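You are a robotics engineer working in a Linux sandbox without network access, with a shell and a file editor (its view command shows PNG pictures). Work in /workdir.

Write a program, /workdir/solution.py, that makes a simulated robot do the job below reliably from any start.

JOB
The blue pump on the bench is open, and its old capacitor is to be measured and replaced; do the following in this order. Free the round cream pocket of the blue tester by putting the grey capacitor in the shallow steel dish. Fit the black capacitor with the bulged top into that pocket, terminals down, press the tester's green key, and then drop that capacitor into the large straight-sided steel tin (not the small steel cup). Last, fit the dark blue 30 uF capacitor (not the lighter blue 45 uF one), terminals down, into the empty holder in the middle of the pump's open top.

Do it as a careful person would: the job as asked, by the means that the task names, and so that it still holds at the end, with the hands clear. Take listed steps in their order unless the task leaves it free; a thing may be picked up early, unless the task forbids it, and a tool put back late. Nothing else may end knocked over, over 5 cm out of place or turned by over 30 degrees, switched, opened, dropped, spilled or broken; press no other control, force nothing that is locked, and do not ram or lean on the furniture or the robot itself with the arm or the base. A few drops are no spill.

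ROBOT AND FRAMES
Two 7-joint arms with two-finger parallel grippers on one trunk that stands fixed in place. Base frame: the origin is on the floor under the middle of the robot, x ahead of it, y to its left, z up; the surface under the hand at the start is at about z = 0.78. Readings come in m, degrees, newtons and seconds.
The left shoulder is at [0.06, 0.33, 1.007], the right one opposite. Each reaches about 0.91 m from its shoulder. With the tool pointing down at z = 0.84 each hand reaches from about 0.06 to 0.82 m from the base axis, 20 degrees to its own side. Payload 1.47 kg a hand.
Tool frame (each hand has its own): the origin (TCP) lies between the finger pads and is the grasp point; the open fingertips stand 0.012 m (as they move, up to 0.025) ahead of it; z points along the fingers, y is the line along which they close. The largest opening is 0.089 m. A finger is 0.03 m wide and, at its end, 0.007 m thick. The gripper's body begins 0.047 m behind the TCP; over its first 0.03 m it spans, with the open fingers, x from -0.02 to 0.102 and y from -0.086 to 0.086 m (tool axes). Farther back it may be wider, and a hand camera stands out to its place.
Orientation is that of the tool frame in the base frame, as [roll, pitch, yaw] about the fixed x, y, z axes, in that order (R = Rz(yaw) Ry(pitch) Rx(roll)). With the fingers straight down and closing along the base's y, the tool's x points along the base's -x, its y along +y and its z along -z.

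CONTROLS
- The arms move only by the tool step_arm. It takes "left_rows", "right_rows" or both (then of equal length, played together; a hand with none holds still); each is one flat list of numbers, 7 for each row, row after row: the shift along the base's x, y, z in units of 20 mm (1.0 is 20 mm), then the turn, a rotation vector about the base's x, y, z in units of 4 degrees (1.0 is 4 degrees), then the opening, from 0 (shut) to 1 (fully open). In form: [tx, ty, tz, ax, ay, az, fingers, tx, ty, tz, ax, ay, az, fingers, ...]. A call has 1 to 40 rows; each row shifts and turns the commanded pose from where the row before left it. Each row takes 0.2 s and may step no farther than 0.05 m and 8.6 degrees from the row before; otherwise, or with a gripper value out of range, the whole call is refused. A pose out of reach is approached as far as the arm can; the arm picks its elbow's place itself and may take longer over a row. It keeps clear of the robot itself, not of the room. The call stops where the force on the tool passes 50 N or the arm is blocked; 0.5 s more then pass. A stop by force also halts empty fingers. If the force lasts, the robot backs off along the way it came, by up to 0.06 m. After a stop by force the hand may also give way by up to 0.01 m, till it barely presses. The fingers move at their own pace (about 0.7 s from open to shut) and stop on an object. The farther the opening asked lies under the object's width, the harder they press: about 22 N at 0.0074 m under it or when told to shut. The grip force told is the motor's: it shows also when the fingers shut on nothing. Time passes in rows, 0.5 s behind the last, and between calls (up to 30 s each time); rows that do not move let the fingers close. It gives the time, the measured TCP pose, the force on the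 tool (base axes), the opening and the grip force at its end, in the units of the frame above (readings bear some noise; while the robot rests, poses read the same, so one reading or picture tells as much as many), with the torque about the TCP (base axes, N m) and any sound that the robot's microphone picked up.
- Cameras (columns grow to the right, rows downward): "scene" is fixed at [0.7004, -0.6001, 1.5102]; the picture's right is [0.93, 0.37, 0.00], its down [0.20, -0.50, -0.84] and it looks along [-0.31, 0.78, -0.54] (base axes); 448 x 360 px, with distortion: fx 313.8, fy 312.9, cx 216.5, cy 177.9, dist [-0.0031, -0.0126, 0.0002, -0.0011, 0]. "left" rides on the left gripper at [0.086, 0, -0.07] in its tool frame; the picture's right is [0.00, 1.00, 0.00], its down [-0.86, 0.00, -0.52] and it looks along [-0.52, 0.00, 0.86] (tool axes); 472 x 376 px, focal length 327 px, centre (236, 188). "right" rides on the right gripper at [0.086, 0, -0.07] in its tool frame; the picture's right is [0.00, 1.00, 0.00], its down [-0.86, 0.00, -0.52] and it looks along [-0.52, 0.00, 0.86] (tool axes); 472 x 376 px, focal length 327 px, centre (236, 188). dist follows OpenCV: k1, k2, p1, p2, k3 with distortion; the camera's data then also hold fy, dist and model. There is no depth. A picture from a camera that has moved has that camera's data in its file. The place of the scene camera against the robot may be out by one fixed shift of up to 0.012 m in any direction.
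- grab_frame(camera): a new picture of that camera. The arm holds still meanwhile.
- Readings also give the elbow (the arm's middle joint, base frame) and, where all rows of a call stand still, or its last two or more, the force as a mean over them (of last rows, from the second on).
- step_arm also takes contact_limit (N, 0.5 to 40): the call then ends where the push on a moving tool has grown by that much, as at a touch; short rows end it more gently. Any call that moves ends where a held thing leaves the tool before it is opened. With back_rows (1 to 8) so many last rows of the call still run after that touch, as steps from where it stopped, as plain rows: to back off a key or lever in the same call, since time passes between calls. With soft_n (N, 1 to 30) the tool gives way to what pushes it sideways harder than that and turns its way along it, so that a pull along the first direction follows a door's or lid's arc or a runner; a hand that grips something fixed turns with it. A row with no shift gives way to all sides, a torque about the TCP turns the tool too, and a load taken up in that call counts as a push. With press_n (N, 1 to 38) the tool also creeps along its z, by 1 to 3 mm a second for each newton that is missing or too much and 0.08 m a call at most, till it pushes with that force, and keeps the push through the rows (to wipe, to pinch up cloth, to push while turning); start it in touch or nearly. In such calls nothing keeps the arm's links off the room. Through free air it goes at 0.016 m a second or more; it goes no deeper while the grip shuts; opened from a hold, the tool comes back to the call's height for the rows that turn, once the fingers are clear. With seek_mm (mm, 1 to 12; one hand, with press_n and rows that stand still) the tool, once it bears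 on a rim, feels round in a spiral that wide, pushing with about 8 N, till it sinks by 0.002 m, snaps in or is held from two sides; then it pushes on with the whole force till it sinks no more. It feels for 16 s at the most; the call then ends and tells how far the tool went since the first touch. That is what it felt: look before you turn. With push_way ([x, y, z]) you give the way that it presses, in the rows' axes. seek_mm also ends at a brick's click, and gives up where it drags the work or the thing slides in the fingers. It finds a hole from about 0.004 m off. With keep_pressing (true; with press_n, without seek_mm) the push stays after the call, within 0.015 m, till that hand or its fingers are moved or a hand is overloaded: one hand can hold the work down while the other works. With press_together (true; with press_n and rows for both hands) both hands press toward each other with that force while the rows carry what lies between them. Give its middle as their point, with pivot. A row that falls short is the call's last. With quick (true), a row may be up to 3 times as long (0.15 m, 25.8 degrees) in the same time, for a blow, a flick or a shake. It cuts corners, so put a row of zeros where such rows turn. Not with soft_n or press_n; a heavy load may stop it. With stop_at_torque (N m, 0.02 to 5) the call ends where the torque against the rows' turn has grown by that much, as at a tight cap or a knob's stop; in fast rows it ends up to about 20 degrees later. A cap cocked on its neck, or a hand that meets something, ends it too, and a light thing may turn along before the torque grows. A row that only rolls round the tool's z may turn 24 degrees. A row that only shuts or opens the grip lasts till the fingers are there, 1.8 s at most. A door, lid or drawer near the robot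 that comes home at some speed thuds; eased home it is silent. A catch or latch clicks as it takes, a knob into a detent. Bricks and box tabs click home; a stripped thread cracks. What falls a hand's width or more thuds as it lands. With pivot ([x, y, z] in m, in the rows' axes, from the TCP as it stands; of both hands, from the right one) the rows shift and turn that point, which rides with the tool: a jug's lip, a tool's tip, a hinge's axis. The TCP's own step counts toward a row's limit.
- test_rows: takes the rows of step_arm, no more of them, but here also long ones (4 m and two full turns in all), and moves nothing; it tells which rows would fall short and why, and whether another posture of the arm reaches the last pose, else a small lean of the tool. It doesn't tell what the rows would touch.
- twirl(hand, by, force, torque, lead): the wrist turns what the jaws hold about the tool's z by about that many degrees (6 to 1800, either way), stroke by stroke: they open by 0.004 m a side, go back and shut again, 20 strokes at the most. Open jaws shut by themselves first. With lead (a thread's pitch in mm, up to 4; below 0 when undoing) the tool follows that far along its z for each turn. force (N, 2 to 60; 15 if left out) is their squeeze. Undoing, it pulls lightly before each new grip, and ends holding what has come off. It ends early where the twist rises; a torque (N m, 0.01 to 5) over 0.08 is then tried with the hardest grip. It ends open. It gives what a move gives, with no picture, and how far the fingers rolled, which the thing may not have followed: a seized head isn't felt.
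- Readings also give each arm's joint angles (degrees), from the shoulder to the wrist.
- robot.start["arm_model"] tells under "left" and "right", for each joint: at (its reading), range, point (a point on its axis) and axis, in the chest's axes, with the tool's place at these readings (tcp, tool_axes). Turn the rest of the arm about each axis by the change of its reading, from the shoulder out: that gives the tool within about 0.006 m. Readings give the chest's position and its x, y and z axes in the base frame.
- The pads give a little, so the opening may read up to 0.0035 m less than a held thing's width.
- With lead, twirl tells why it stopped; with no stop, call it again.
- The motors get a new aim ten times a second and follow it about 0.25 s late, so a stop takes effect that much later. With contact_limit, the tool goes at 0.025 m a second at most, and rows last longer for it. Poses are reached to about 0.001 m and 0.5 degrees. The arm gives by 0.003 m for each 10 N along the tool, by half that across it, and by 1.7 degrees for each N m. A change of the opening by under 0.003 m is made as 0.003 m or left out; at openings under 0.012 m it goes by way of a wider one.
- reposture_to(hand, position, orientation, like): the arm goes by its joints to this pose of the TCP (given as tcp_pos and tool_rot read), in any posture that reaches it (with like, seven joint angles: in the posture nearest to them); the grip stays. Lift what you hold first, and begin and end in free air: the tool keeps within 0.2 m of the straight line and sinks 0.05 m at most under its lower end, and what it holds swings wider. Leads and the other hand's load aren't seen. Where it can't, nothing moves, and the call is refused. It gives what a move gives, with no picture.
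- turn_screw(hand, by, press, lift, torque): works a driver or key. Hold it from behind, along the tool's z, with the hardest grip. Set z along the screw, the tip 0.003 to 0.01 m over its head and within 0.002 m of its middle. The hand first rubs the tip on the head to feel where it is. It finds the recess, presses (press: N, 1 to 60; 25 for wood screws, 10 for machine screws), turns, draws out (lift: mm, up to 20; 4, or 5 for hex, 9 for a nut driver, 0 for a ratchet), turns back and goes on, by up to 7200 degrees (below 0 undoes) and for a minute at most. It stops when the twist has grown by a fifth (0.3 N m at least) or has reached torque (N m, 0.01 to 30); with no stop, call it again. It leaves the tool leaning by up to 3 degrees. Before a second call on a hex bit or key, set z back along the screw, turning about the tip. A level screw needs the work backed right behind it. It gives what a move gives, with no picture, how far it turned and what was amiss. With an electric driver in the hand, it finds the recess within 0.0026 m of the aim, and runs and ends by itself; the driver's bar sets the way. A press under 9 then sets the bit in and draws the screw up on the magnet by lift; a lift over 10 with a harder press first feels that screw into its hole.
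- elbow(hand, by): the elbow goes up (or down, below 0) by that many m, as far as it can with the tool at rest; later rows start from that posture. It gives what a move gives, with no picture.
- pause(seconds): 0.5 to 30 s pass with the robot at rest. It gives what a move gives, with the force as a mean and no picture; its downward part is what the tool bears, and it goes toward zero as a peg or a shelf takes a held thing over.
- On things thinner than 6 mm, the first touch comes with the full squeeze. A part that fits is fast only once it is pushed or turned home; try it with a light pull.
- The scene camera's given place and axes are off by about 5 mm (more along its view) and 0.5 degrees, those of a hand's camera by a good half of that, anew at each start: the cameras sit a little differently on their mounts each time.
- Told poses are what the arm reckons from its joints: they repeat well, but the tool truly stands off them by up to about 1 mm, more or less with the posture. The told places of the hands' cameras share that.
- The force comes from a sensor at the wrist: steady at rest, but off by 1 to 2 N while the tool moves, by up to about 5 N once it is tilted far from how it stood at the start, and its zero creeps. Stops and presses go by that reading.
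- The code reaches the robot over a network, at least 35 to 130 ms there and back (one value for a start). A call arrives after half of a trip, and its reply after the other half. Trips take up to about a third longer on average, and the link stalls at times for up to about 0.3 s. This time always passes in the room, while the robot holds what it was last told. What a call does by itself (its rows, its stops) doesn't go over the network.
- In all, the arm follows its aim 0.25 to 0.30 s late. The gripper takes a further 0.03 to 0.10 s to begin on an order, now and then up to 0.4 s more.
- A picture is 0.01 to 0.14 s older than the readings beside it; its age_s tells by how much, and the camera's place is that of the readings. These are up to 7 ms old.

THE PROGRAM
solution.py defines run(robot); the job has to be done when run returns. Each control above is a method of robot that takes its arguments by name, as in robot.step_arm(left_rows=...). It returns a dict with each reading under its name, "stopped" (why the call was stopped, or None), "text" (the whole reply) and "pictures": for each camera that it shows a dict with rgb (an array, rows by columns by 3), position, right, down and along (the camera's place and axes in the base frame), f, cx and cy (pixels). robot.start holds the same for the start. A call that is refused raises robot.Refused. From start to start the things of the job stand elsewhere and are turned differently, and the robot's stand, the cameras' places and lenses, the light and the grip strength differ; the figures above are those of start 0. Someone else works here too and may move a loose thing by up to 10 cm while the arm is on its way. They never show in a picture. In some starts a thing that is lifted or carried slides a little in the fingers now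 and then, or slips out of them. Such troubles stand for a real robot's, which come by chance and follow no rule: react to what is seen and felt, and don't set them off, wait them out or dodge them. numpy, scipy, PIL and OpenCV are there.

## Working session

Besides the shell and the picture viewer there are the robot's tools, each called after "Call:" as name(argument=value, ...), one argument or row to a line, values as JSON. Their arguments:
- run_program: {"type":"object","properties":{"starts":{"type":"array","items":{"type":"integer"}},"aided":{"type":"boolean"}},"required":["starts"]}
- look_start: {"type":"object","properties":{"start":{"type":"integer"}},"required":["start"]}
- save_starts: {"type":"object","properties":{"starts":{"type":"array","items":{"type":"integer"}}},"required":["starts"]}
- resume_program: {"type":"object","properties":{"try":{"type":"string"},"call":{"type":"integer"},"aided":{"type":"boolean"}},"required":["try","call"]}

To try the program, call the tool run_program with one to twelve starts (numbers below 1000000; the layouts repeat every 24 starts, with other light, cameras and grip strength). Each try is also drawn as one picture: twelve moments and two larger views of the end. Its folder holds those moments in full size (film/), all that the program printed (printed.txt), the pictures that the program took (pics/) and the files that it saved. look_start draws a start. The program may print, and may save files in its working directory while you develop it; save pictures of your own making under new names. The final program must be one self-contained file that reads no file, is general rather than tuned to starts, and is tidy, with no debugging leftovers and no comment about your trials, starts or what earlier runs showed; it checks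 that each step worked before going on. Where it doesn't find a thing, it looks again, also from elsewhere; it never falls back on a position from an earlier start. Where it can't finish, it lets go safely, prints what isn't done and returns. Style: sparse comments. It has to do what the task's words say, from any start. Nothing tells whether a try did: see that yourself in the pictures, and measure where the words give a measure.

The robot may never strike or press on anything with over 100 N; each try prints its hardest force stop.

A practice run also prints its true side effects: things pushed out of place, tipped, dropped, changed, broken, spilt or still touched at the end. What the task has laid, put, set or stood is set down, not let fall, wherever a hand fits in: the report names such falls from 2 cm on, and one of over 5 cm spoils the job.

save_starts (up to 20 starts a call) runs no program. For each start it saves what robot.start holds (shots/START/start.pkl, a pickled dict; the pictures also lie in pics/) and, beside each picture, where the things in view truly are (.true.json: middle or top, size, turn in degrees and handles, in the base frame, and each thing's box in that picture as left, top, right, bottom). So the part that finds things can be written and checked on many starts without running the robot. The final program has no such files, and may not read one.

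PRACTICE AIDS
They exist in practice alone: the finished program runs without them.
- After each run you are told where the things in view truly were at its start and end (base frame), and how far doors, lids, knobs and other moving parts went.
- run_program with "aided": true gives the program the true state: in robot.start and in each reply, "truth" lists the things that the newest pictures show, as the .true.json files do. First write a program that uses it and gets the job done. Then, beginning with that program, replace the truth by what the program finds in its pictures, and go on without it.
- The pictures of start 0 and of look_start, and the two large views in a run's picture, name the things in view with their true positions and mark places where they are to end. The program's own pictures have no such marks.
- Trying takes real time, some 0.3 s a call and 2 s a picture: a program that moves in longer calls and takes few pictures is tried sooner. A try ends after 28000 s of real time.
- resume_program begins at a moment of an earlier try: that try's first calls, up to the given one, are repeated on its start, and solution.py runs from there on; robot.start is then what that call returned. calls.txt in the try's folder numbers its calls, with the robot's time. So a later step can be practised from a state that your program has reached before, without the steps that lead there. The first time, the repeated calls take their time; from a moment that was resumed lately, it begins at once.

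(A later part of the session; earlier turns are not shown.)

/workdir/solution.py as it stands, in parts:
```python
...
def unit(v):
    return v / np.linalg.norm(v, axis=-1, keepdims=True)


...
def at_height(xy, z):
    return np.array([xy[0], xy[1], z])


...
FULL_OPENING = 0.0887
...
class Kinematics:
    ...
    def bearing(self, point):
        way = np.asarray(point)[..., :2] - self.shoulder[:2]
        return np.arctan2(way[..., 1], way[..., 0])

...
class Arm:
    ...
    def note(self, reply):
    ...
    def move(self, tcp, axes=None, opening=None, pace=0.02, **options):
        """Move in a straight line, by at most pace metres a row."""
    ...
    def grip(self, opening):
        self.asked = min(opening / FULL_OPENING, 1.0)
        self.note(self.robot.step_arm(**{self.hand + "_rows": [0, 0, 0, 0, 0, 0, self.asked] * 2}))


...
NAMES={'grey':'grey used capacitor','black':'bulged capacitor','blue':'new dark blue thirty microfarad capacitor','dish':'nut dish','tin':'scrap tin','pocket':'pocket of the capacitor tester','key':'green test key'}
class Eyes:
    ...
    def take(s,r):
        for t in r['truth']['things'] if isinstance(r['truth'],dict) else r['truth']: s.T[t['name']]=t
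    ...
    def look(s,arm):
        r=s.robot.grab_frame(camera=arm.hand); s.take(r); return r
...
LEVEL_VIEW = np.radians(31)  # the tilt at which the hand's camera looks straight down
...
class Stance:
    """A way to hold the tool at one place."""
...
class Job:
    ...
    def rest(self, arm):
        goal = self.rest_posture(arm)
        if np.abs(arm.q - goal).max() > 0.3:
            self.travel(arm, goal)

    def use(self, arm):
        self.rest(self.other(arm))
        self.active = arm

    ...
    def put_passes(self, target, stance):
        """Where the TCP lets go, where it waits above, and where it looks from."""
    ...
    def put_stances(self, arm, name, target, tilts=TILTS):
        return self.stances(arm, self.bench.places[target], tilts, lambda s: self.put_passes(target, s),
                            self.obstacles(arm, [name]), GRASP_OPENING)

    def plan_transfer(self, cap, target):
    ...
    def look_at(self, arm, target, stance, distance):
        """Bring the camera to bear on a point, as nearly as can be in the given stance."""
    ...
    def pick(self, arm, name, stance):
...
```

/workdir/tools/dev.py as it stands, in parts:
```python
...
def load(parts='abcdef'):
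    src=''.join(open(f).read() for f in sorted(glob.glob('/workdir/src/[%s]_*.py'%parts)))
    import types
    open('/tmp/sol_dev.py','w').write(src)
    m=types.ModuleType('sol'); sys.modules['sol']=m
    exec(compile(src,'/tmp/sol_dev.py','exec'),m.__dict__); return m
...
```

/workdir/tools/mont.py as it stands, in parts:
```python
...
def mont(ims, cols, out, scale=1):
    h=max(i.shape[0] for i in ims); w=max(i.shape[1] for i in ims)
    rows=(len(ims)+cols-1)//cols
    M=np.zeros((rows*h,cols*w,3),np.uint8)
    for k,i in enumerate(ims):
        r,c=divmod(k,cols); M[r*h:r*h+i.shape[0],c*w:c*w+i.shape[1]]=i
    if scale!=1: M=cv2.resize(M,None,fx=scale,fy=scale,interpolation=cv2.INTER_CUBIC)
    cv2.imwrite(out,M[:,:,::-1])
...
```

```bash
cd /workdir && sed -n 1,48p runs/007_start8/trace.txt | cut -c1-260; echo; cat runs/007_start8/printed.txt | cut -c1-400; echo ======; sed -n 14,34p runs/007_start9/trace.txt | cut -c1-260; cat runs/007_start9/printed.txt | cut -c1-300
```

```text
1 2.2 rest/travel/swing r [0.4101, -0.3101, 1.2875] [170.4, -2.8, 65.1] F [0.0, 0.0, 0.1] o 0.089 0.0  
2 4.3 rest/travel/swing r [0.2263, -0.5294, 1.3001] [180.0, -20.0, -50.2] F [0.1, -0.2, 0.0] o 0.089 0.0  
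3 6.5 travel_to/travel/swing l [0.3503, 0.2511, 1.309] [-165.4, -5.0, -87.4] F [0.1, -0.1, -0.1] o 0.089 0.0  
4 8.7 travel_to/travel/swing l [0.4679, 0.3841, 1.2759] [179.8, -31.0, 7.6] F [0.2, -0.1, -0.1] o 0.089 0.1  
5 grab_frame work/look_at/look left #5
6 10.6 rest/travel/swing l [0.2263, 0.529, 1.3] [179.9, -20.0, 49.9] F [0.5, 0.2, -0.3] o 0.089 0.0  
7 12.7 travel_to/travel/swing r [0.5403, -0.2919, 1.3001] [179.8, -33.9, 4.1] F [-0.1, 0.1, -0.5] o 0.089 0.1  
8 15.3 travel_to/travel/swing r [0.4138, 0.2394, 1.2442] [179.7, -47.9, 58.6] F [0.0, 0.3, -0.4] o 0.089 0.1  
9 grab_frame work/look_at/look right #9
10 18.9 rest/travel/swing r [0.5399, -0.2977, 1.2996] [179.6, -34.0, 4.3] F [-0.2, 0.0, -0.3] o 0.089 0.1  
11 20.7 rest/travel/swing r [0.2274, -0.5301, 1.3003] [-179.9, -20.2, -50.1] F [-0.6, 0.7, 0.1] o 0.089 0.0  
12 22.6 travel_to/travel/swing l [0.5355, 0.4692, 1.2303] [179.9, -28.3, 16.6] F [0.1, 0.3, 0.2] o 0.089 0.1  
13 24.1 travel_to/travel/swing l [0.6635, 0.2221, 1.041] [179.9, -30.9, -9.8] F [0.0, 0.2, -0.5] o 0.089 0.1  
14 grab_frame pick/look_at/look left #14
15 25.3 travel_to/travel/swing l [0.6999, 0.2153, 0.955] [179.9, -30.8, -10.2] F [-0.2, -0.1, 0.0] o 0.089 0.2  
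16 grab_frame transfer/pick/look left #16
17 26.5 transfer/pick/move l [0.6998, 0.2146, 0.9248] [179.9, -30.9, -10.2] F [-0.2, -0.3, 0.2] o 0.0659 0.1  
18 29.1 transfer/pick/move l [0.6999, 0.2149, 0.8748] [179.9, -30.8, -10.2] F [0.0, -0.1, -0.1] o 0.0659 0.0  
19 grab_frame transfer/pick/look left #19
20 30.7 transfer/pick/grip l [0.7, 0.2149, 0.8752] [180.0, -30.8, -10.3] F [0.1, -0.2, -0.3] o 0.0397 27.7  
21 grab_frame transfer/pick/look left #21
   in hand [ 0.0001  0.0001 -0.0007] 0
22 32.2 transfer/pick/move l [0.7001, 0.2149, 0.9107] [179.9, -30.9, -10.2] F [0.2, -0.1, -1.3] o 0.0397 27.1  
23 33.6 transfer/pick/move l [0.7001, 0.2149, 0.9737] [-180.0, -30.8, -10.2] F [0.3, 0.1, -1.4] o 0.0397 27.5  
24 35.1 travel_to/travel/swing l [0.5162, 0.1053, 0.9741] [-179.9, -31.2, -26.1] F [-0.1, -0.3, -1.3] o 0.0397 28.1  
25 grab_frame transfer/put/look left #25
   in hand [-0.0003 -0.0003 -0.0056] 0
26 36.6 transfer/put/move l [0.5614, 0.0835, 0.9744] [-179.9, -30.9, -26.0] F [-0.2, -0.1, -0.2] o 0.0182 2.4 stopped in row 3 (left hand): the held thing left the tool; the commanded pose is now the measured one {'heard': 'thud'}
27 38.2 work/transfer/grip l [0.561, 0.0838, 0.9743] [-179.9, -30.9, -26.0] F [-0.1, -0.4, -0.2] o 0.089 0.0  
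28 grab_frame work/transfer/look left #28
29 39.4 work/transfer/move l [0.5615, 0.0835, 1.0006] [-179.9, -30.9, -26.0] F [-0.3, -0.2, -0.4] o 0.089 0.1  
30 grab_frame work/transfer/look left #30
31 grab_frame work/transfer scene #31
32 42.2 travel_to/travel/swing l [0.5206, 0.1034, 1.0348] [-179.9, -31.0, -26.0] F [0.2, 0.1, -0.4] o 0.089 0.0  
33 grab_frame pick/look_at/look left #33
34 43.4 travel_to/travel/swing l [0.5546, 0.0871, 0.9539] [-179.9, -30.7, -26.0] F [0.1, -0.3, -0.1] o 0.089 0.1  
35 grab_frame transfer/pick/look left #35
36 44.6 transfer/pick/move l [0.5541, 0.0872, 0.9185] [-179.9, -30.9, -26.0] F [-0.1, -0.4, -0.2] o 0.0656 0.1  
37 47.2 transfer/pick/move l [0.5538, 0.087, 0.8679] [-179.9, -30.8, -26.0] F [0.4, -0.1, -0.3] o 0.0656 0.0  
38 grab_frame transfer/pick/look left #38
39 48.8 transfer/pick/grip l [0.5537, 0.0869, 0.8681] [-179.9, -30.8, -26.0] F [0.4, -0.1, -0.1] o 0.0397 27.5  
40 grab_frame transfer/pick/look left #40
   in hand [0.0004 0.     0.0004] 0
41 50.4 transfer/pick/move l [0.5536, 0.0872, 0.9031] [-179.9, -30.8, -26.0] F [0.0, -0.1, -1.4] o 0.0397 27.9  
42 51.7 transfer/pick/move l [0.5535, 0.0873, 0.9731] [180.0, -30.9, -26.0] F [-0.1, -0.3, -0.6] o 0.0122 3.1 stopped in row 4 (left hand): the held thing left the tool; the commanded pose is now the measured one 
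43 53.4 work/transfer/grip l [0.5539, 0.0873, 0.9734] [180.0, -30.9, -26.0] F [-0.1, -0.4, -0.3] o 0.089 0.0  
44 grab_frame work/transfer/look left #44
45 54.5 work/transfer/move l [0.5535, 0.0875, 1.0005] [-180.0, -31.0, -26.0] F [0.2, -0.5, -0.1] o 0.089 0.0  

25 in hand grey [-0.003   0.0004  0.0047] [-0.0003 -0.0003 -0.0056] 0
26 the grey capacitor slipped out
{'name': 'grey used capacitor', 'centre': [0.554, 0.087, 0.836], 'size': [0.04, 0.04, 0.085], 'yaw': -107.0, 'tilt': 0, 'foot_top_z': [0.794, 0.879]}
42 the grey capacitor slipped out
{'name': 'grey used capacitor', 'centre': [0.578, 0.111, 0.827], 'size': [0.04, 0.04, 0.085], 'yaw': -80.0, 'tilt': 68, 'foot_top_z': [0.787, 0.868]}
======
14 22.5 transfer/pick/move r [0.6498, -0.0354, 0.9255] [-179.9, -31.0, 26.6] F [0.0, 1.0, 0.4] o 0.066 0.1  
15 25.1 transfer/pick/move r [0.6502, -0.0354, 0.876] [-179.9, -31.0, 26.6] F [0.4, 0.8, -0.1] o 0.066 0.0  
16 grab_frame transfer/pick/look right #16
17 26.6 transfer/pick/grip r [0.6499, -0.0355, 0.8757] [-179.9, -31.0, 26.6] F [0.2, 0.8, -0.1] o 0.0396 27.3  
18 grab_frame transfer/pick/look right #18
   in hand [ 0.0001  0.0005 -0.0012] 0
19 28.8 transfer/pick/move r [0.6503, -0.035, 0.9097] [-179.9, -31.0, 26.6] F [0.1, 0.7, -1.1] o 0.0396 26.7  
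20 30.2 transfer/pick/move r [0.6502, -0.0348, 0.9735] [-179.9, -30.9, 26.6] F [0.2, 0.9, -1.8] o 0.0396 26.8  
21 32.1 travel_to/travel/swing r [0.4665, -0.2046, 0.9739] [179.8, -31.3, 17.4] F [0.4, 0.8, -1.2] o 0.0396 27.1  
22 grab_frame transfer/put/look right #22
   in hand [ 0.0003  0.0006 -0.0004] 0
23 33.4 transfer/put/move r [0.5141, -0.1897, 0.9737] [179.8, -31.3, 17.4] F [0.6, 0.5, -1.0] o 0.0396 27.0  
24 grab_frame transfer/put/look right #24
   in hand [ 0.0007  0.0007 -0.0012] 0
25 35.4 transfer/put/move r [0.5148, -0.1889, 0.9114] [179.9, -31.6, 17.5] F [0.3, 1.1, 0.5] o 0.0 21.8 stopped in row 4 (right hand): the held thing left the tool; the commanded pose is now the measured one {'heard': 'thud'}
26 36.1 transfer/put/move r [0.5145, -0.189, 0.9077] [179.8, -31.5, 17.6] F [-1.1, 1.4, 7.8] o 0.0 21.4  
27 38.3 work/transfer/grip r [0.5149, -0.1887, 0.9075] [179.8, -31.3, 17.5] F [0.4, 0.8, 0.0] o 0.0888 0.0  
28 grab_frame work/transfer/look right #28
29 40.0 work/transfer/move r [0.5143, -0.1896, 1.0005] [-179.8, -31.0, 16.8] F [0.4, 0.9, -0.3] o 0.0888 0.0  
30 grab_frame work/transfer/look right #30
31 grab_frame work/transfer scene #31
26 the grey capacitor slipped out
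{'name': 'grey used capacitor', 'centre': [0.513, -0.185, 0.836], 'size': [0.04, 0.04, 0.085], 'yaw': -100.0, 'tilt': 0, 'foot_top_z': [0.794, 0.879]}
137 in hand blue [-0.0057  0.0003  0.0048] [ 0.0001 -0.0004 -0.0074] 1
139 in hand blue [-0.0052 -0.0002  0.0051] [ 0.      0.0003 -0.0073] 1
142 in hand blue [-0.0056  0.0001  0.0045] [-0.0002 -0.0004 -0.0072] 1
```

```bash
cd /workdir && cat tools/cam.py tools/mont.py tools/dev.py tools/plan_test.py; ls runs/007_start8 runs/007_start8/pics | head -30; cat shots/0/*true.json | head -c 3000 2>/dev/null; ls shots/0 shots/0/pics
```

```text
import numpy as np, cv2, pickle
class Cam:
    def __init__(s,p):
        s.rgb=p['rgb']; s.c=np.array(p['position'],float); s.R=np.array([p['right'],p['down'],p['along']],float)
        s.K=np.array([[p['f'],0,p['cx']],[0,p.get('fy',p['f']),p['cy']],[0,0,1.]]); s.d=np.array(p.get('dist',[0]*5),float)
    def proj(s,X):
        X=np.asarray(X,float); Y=(X.reshape(-1,3)-s.c)@s.R.T
        return cv2.projectPoints(Y,np.zeros(3),np.zeros(3),s.K,s.d)[0].reshape(X.shape[:-1]+(2,))
    def ray(s,uv):
        n=cv2.undistortPoints(np.array(uv,float).reshape(-1,1,2),s.K,s.d).reshape(-1,2)
        r=np.c_[n,np.ones(len(n))]@s.R; return (r/np.linalg.norm(r,axis=1)[:,None])
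    def at(s,uv,z):
        r=s.ray(uv); return s.c+r*((z-s.c[2])/r[:,2])[:,None]
def tri(obs):
    A=np.zeros((3,3)); b=np.zeros(3)
    for c,uv in obs:
        r=c.ray(uv)[0]; M=np.eye(3)-np.outer(r,r); A+=M; b+=M@c.c
    X=np.linalg.solve(A,b); return X,[np.linalg.norm(c.proj(X)-uv).round(1) for c,uv in obs]
import sys, pickle, numpy as np, cv2
def mont(ims, cols, out, scale=1):
    h=max(i.shape[0] for i in ims); w=max(i.shape[1] for i in ims)
    rows=(len(ims)+cols-1)//cols
    M=np.zeros((rows*h,cols*w,3),np.uint8)
    for k,i in enumerate(ims):
        r,c=divmod(k,cols); M[r*h:r*h+i.shape[0],c*w:c*w+i.shape[1]]=i
    if scale!=1: M=cv2.resize(M,None,fx=scale,fy=scale,interpolation=cv2.INTER_CUBIC)
    cv2.imwrite(out,M[:,:,::-1])
if __name__=='__main__':
    ims=[]
    for s in sys.argv[2:]:
        st=pickle.load(open(f'shots/{s}/start.pkl','rb'))
        for c in ['scene','right','left']:
            i=st['pictures'][c]['rgb'].copy(); cv2.putText(i,f'{s} {c}',(5,15),0,0.5,(255,255,0),1); ims.append(i)
    mont(ims,3,sys.argv[1])
import sys,pickle,json,glob,numpy as np
np.set_printoptions(precision=4,suppress=True,linewidth=160)
def load(parts='abcdef'):
    src=''.join(open(f).read() for f in sorted(glob.glob('/workdir/src/[%s]_*.py'%parts)))
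    import types
    open('/tmp/sol_dev.py','w').write(src)
    m=types.ModuleType('sol'); sys.modules['sol']=m
    exec(compile(src,'/tmp/sol_dev.py','exec'),m.__dict__); return m
NAMES={'grey':'grey used capacitor','black':'bulged capacitor','blue':'new dark blue thirty microfarad capacitor','dish':'nut dish','tin':'scrap tin','pocket':'pocket of the capacitor tester','key':'green test key','holder':'blue pump capacitor holder'}
def start(s): return pickle.load(open(f'/workdir/shots/{s}/start.pkl','rb'))
def truth(s):
    T={}
    for c in ['scene','right','left']:
        for t in json.load(open(f'/workdir/shots/{s}/pics/000_{c}.true.json'))['things']: T[t['name']]=t
    P={k:np.array((T[n].get('centre') or T[n]['top'])[:2]) for k,n in NAMES.items() if n in T}
    v=(P['pocket']-P['key']); v/=np.linalg.norm(v); a=np.round(np.arctan2(v[1],v[0])/(np.pi/4))*np.pi/4; v=np.array([np.cos(a),np.sin(a)]); u=np.array([v[1],-v[0]])
    P['holder']=P['pocket']-0.1*u+0.325*v
    return P
import sys,time; sys.path.insert(0,'tools')
from dev import *
S=load('abcde')
class Fake:
    class Refused(Exception): pass
    def __init__(s,st): s.start=st
def setup(s):
    st=start(s); st['truth']=[]; P=truth(s)
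    J=S.Job(Fake(st))
    for n in ('dish','tin','pocket','key','holder'): J.bench.places[n]=P[n]
    for n in S.CAP_LENGTH: J.bench.capacitors[n]=S.Capacitor(n,S.at_height(P[n],.801 if n=='grey' else .78),S.UP)
    return J,P
if __name__=='__main__':
  for s in range(24):
    J,P=setup(s); out=[]; t=time.time()
    for n,tg in (('grey','dish'),('black','pocket'),('black','tin'),('blue','holder')):
        cap=J.bench.capacitors[n]
        arm,pk=J.plan_transfer(cap,tg)
        if arm is None: out.append('NONE')
        else:
            put,=J.put_stances(arm,n,tg,[pk.tilt]); J.active=arm
            out.append(f"{arm.hand[0]} t{np.degrees(pk.tilt):.0f} y{np.degrees(pk.yaw-arm.model.bearing(cap.foot)):4.0f} c{pk.cost:.1f} y{np.degrees(put.yaw-arm.model.bearing(P[tg])):4.0f} c{put.cost:.1f}")
        J.bench.capacitors[n]=S.Capacitor(n,S.at_height(P[tg],S.ROUNDS[tg].floor),S.UP)
    print(s,' | '.join(out),round(time.time()-t,1))
runs/007_start8:
calls.txt
film
film.png
log.pkl
pics
printed.txt
solution.py
trace.txt

runs/007_start8/pics:
000_left.json
000_left.png
000_right.json
000_right.png
000_scene.json
000_scene.png
006_left.json
006_left.png
011_right.json
011_right.png
018_left.json
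018_left.png
020_left.json
020_left.png
023_left.json
023_left.png
026_left.json
026_left.png
031_left.json
shots/0:
pics
start.pkl

shots/0/pics:
000_left.json
000_left.png
000_left.true.json
000_right.json
000_right.png
000_right.true.json
000_scene.json
000_scene.png
000_scene.true.jsoncat: 'shots/0/*true.json': No such file or directory
```

```bash
cd /workdir && cat > tools/logs.py <<'E'
import pickle,glob,numpy as np
def runs(pat='runs/00[4-9]_start*'):
    return [p for p in sorted(glob.glob(pat+'/log.pkl')) if '005_' not in p]
def frames(path):
    L=pickle.load(open(path,'rb')); last=dict(L[0][2]); out=[]
    for i,(name,kw,r,st) in enumerate(L):
        if 'left_tcp_pos' in r or 'right_tcp_pos' in r: last.update({k:v for k,v in r.items() if k not in('pictures','truth')})
        for cam,p in (r.get('pictures') or {}).items():
            T=r.get('truth',[]); T=T['things'] if isinstance(T,dict) else T
            out.append(dict(i=i,cam=cam,pic=p,read=dict(last),truth={t['name']:t for t in T},st='/'.join(st[2::-1]),start=L[0][2]))
    return out
E
python - <<'E'
import sys; sys.path.insert(0,'tools')
from logs import *; from mont import mont; import cv2
F=frames('runs/007_start12/log.pkl')
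print([(f['i'],f['cam'],f['st']) for f in F])
print(F[5]['pic'].keys(), {k:v for k,v in F[5]['pic'].items() if k!='rgb'})
ims=[]
for f in F[:15]:
    im=f['pic']['rgb'].copy(); cv2.putText(im,f"{f['i']} {f['cam']}",(5,15),0,.5,(255,255,0),1); ims.append(im)
mont(ims[:12],4,'v/m1.png')
ims=[]
for f in F[-12:]:
    im=f['pic']['rgb'].copy(); cv2.putText(im,f"{f['i']} {f['cam']}",(5,15),0,.5,(255,255,0),1); ims.append(im)
mont(ims,4,'v/m2.png')
E
```

```text
[(0, 'scene', ''), (0, 'right', ''), (0, 'left', ''), (5, 'left', 'work/look_at/look'), (10, 'right', 'work/look_at/look'), (12, 'right', 'pick/look_at/look'), (14, 'right', 'transfer/pick/look'), (17, 'right', 'transfer/pick/look'), (19, 'right', 'transfer/pick/look'), (23, 'right', 'transfer/put/look'), (25, 'right', 'transfer/put/look'), (28, 'right', 'transfer/put/look'), (30, 'right', 'transfer/put/look'), (33, 'right', 'transfer/put/look'), (36, 'right', 'pick/look_at/look'), (38, 'right', 'transfer/pick/look'), (41, 'right', 'transfer/pick/look'), (43, 'right', 'transfer/pick/look'), (47, 'right', 'transfer/put/look'), (49, 'right', 'transfer/put/look'), (52, 'right', 'transfer/put/look'), (54, 'right', 'transfer/put/look'), (57, 'right', 'transfer/put/look'), (60, 'right', 'press_key/look_at/look'), (73, 'right', 'work/press_key/look'), (75, 'right', 'work/press_key/look'), (78, 'right', 'pick/look_at/look'), (80, 'right', 'transfer/pick/look'), (83, 'right', 'transfer/pick/look'), (85, 'right', 'transfer/pick/look'), (90, 'right', 'transfer/put/look'), (92, 'right', 'transfer/put/look'), (95, 'right', 'transfer/put/look'), (97, 'right', 'transfer/put/look'), (100, 'right', 'transfer/put/look'), (105, 'left', 'pick/look_at/look'), (107, 'left', 'transfer/pick/look'), (110, 'left', 'transfer/pick/look'), (112, 'left',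 'transfer/pick/look'), (117, 'left', 'transfer/put/look'), (119, 'left', 'transfer/put/look'), (122, 'left', 'transfer/put/look'), (124, 'left', 'transfer/put/look'), (127, 'left', 'transfer/put/look')]
dict_keys(['position', 'right', 'down', 'along', 'f', 'cx', 'cy', 'age_s', 'rgb']) {'position': array([ 0.7005, -0.0852,  1.145 ]), 'right': array([ 0.3554, -0.9347, -0.0032]), 'down': array([-0.9347, -0.3554,  0.0058]), 'along': array([-6.5e-03,  8.0e-04, -1.0e+00]), 'f': 327.1, 'cx': 236.0, 'cy': 188.0, 'age_s': 0.042}
```

View /workdir/v/m1.png

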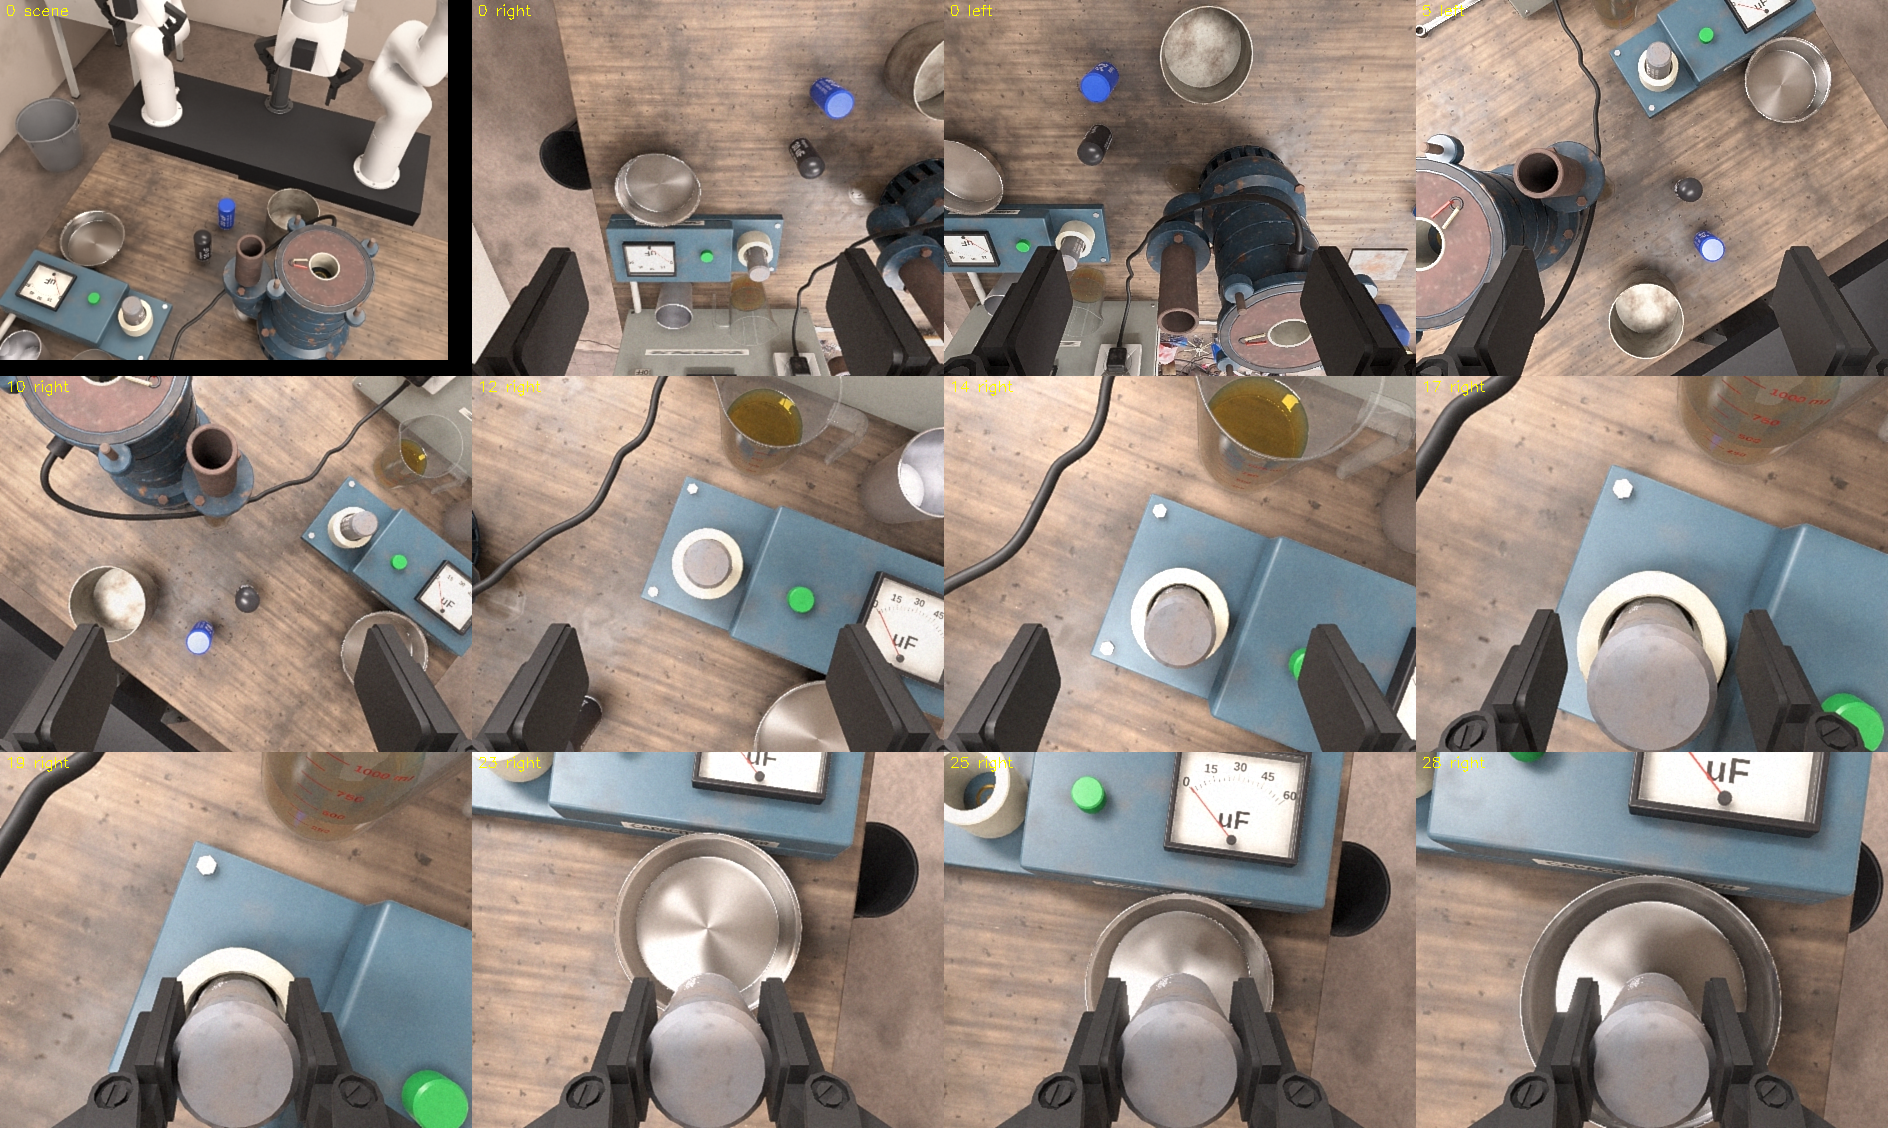

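View /workdir/v/m2.png

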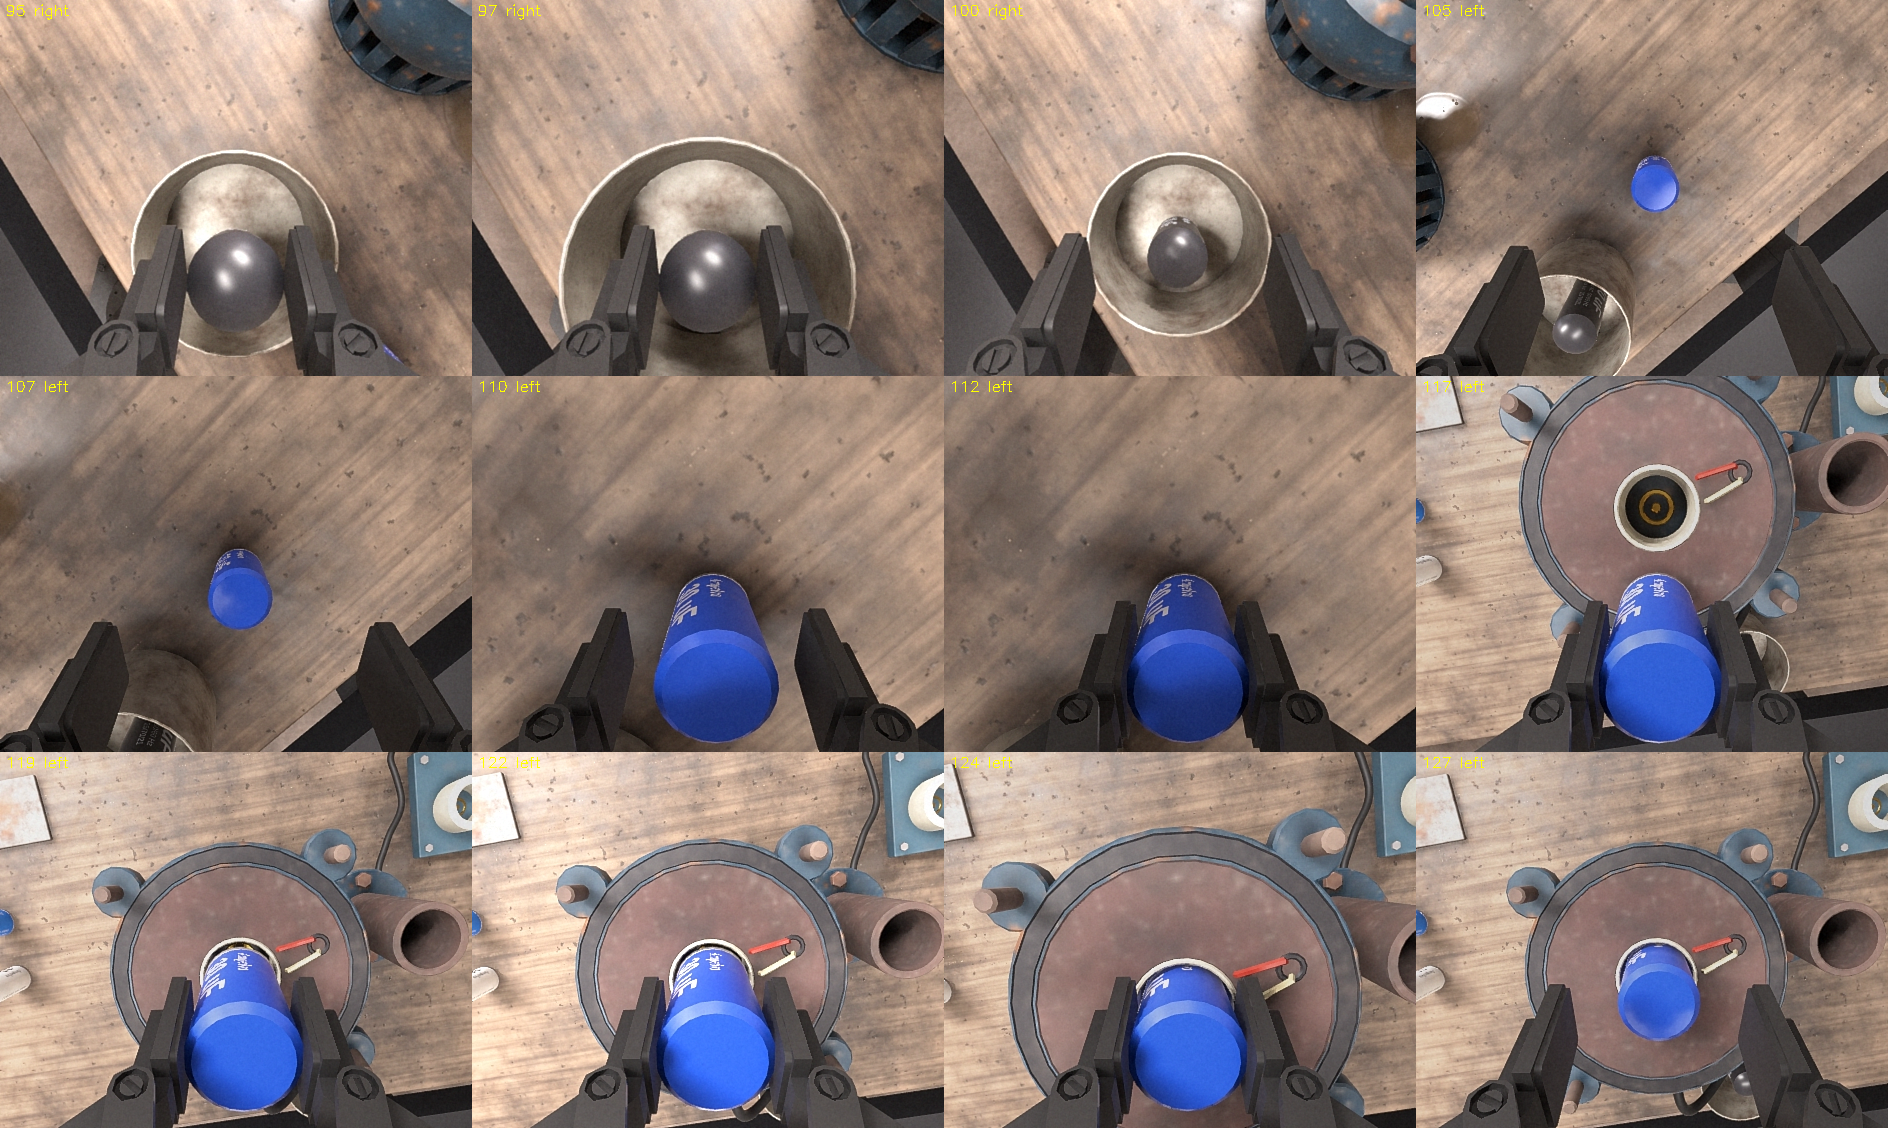

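```bash
cd /workdir && python - <<'E'
import sys; sys.path.insert(0,'tools')
from logs import *; from mont import mont; import cv2
F=frames('runs/007_start8/log.pkl')
G=[f for f in F if 44<=f['i']<=58 and f['cam']!='scene']
print([(f['i'],f['cam'],f['st']) for f in G])
ims=[cv2.resize(f['pic']['rgb'],None,fx=1.5,fy=1.5,interpolation=cv2.INTER_CUBIC) for f in G[-3:]]
ims.append(cv2.resize(F[3]['pic']['rgb'][230:376,0:190],None,fx=3.7,fy=3.7,interpolation=cv2.INTER_CUBIC))
mont(ims,2,'v/m1.png')
E
```

```text
[(44, 'left', 'work/transfer/look'), (46, 'left', 'work/transfer/look'), (49, 'left', 'transfer/look_at/look'), (51, 'left', 'transfer/look_at/look'), (53, 'left', 'transfer/look_at/look'), (55, 'left', 'pick/look_at/look'), (57, 'left', 'transfer/pick/look')]
```

View /workdir/v/m1.png

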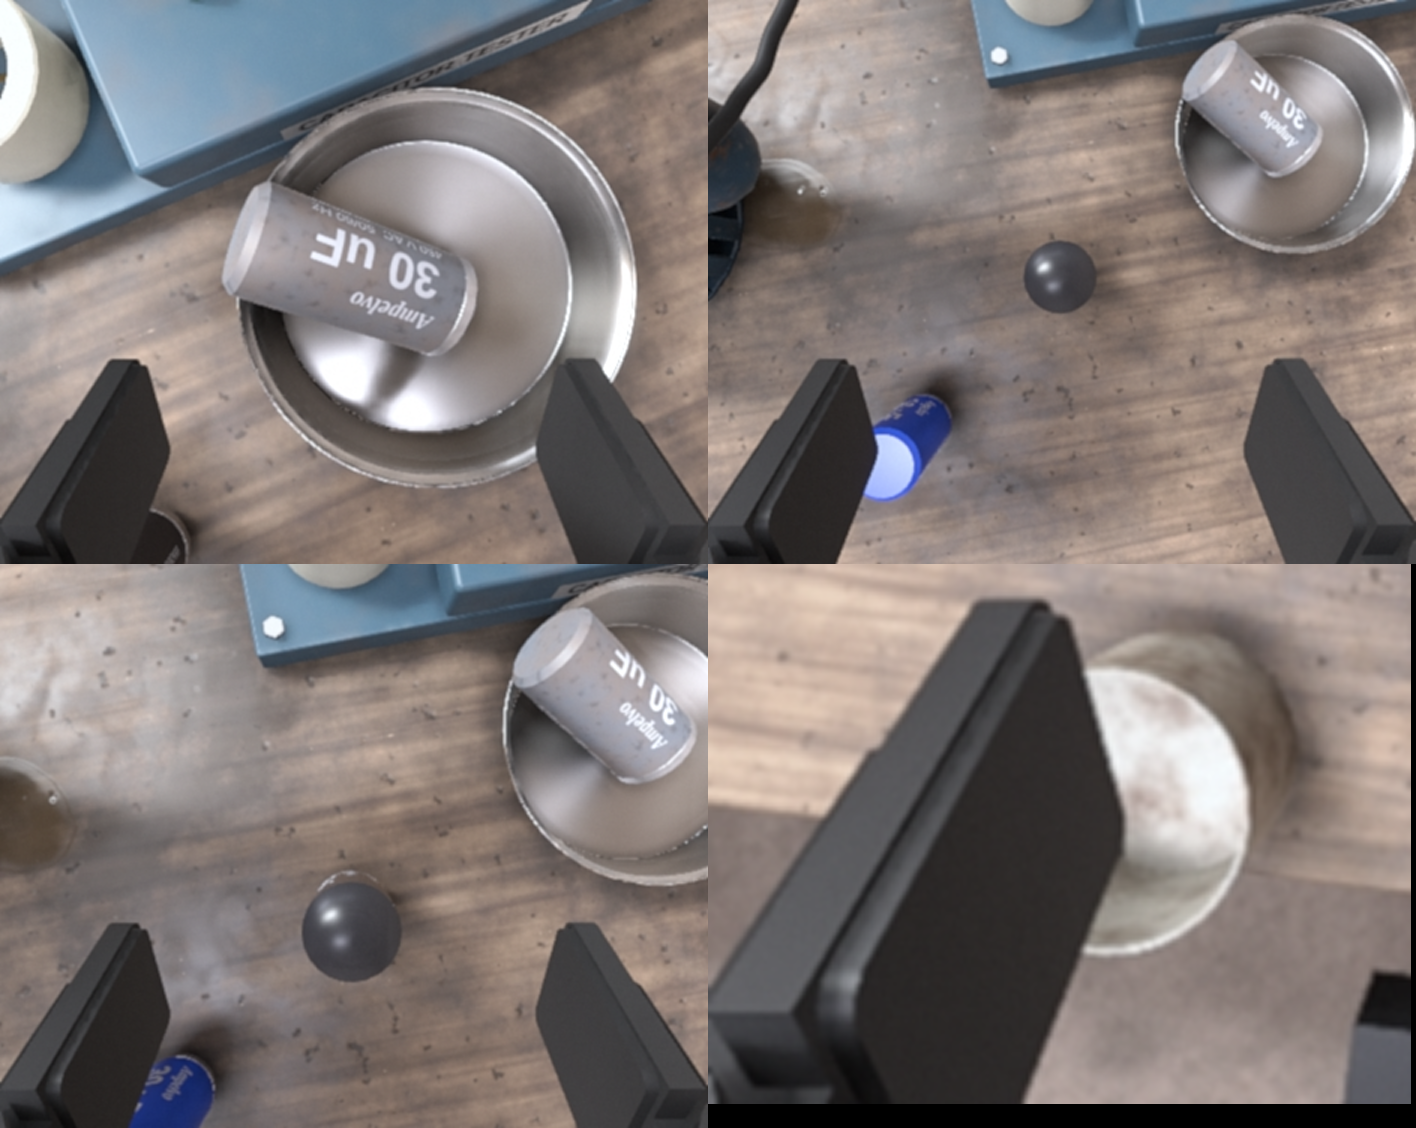

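```bash
cd /workdir && cp -r src src_aided && cat > tools/drop_dev.py <<'E'

def _work(self):
    self.eyes.survey()
    rng=np.random.default_rng(int(abs(self.arms[0].tcp[0])*1e4))
    def survey():
      for arm in self.arms:
        middle = (self.bench.places["pocket"] + self.bench.places["tin"]) / 2
        self.use(arm)
        self.look_at(arm, at_height(middle, 0.8), Stance(0, arm.model.bearing(middle), LEVEL_VIEW), 0.58)
    survey()
    for name,target in (("grey","dish"),("black","pocket"),("blue","holder")):
      try:
        arm,stance=self.plan_transfer(self.bench.capacitors[name],target)
        self.pick(arm,name,stance)
        tilt=stance.tilt
        st,=self.put_stances(arm,name,target,[tilt])
        goal=self.put_passes(target,st)[-1]
        if name=="blue":
            arm.move(at_height(arm.aim,arm.aim[2]+rng.uniform(.05,.2)))
            way=unit(at_height(goal-arm.aim,0))*.03
        else: way=(goal-arm.aim)*rng.uniform(.3,.8)
        n=max(int(np.linalg.norm(way)/.03),2)
        row=[float(v) for v in way/n/.02]+[0,0,0]
        arm.note(self.robot.step_arm(**{arm.hand+"_rows":(row+[0])*(n-1)+(row+[.7])*2})); arm.aim=arm.tcp; arm.load=None
        arm.grip(FULL_OPENING); self.robot.pause(seconds=3)
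        self.eyes.look(arm); self.eyes.take(self.robot.grab_frame(camera="scene"))
        t=self.eyes.T[NAMES[name]]; print(name,np.round(arm.tcp,3),t['centre'],t['tilt'])
        c=np.array(t['centre'])
        for d,dy,tl in ((.4,0,LEVEL_VIEW),(.24,0,LEVEL_VIEW),(.24,.7,.1),(.24,-.7,.9)):
            self.look_at(arm,c,Stance(0,arm.model.bearing(c)+dy,tl),d)
      except Retry as e: print(name,e); arm.load=None
    survey()
    self.rest(self.active); self.robot.grab_frame(camera="scene")
Job.work=_work
E
cat src/[a-e]_*.py tools/drop_dev.py tools/logger.py > solution.py
```

```text
(no output)
```

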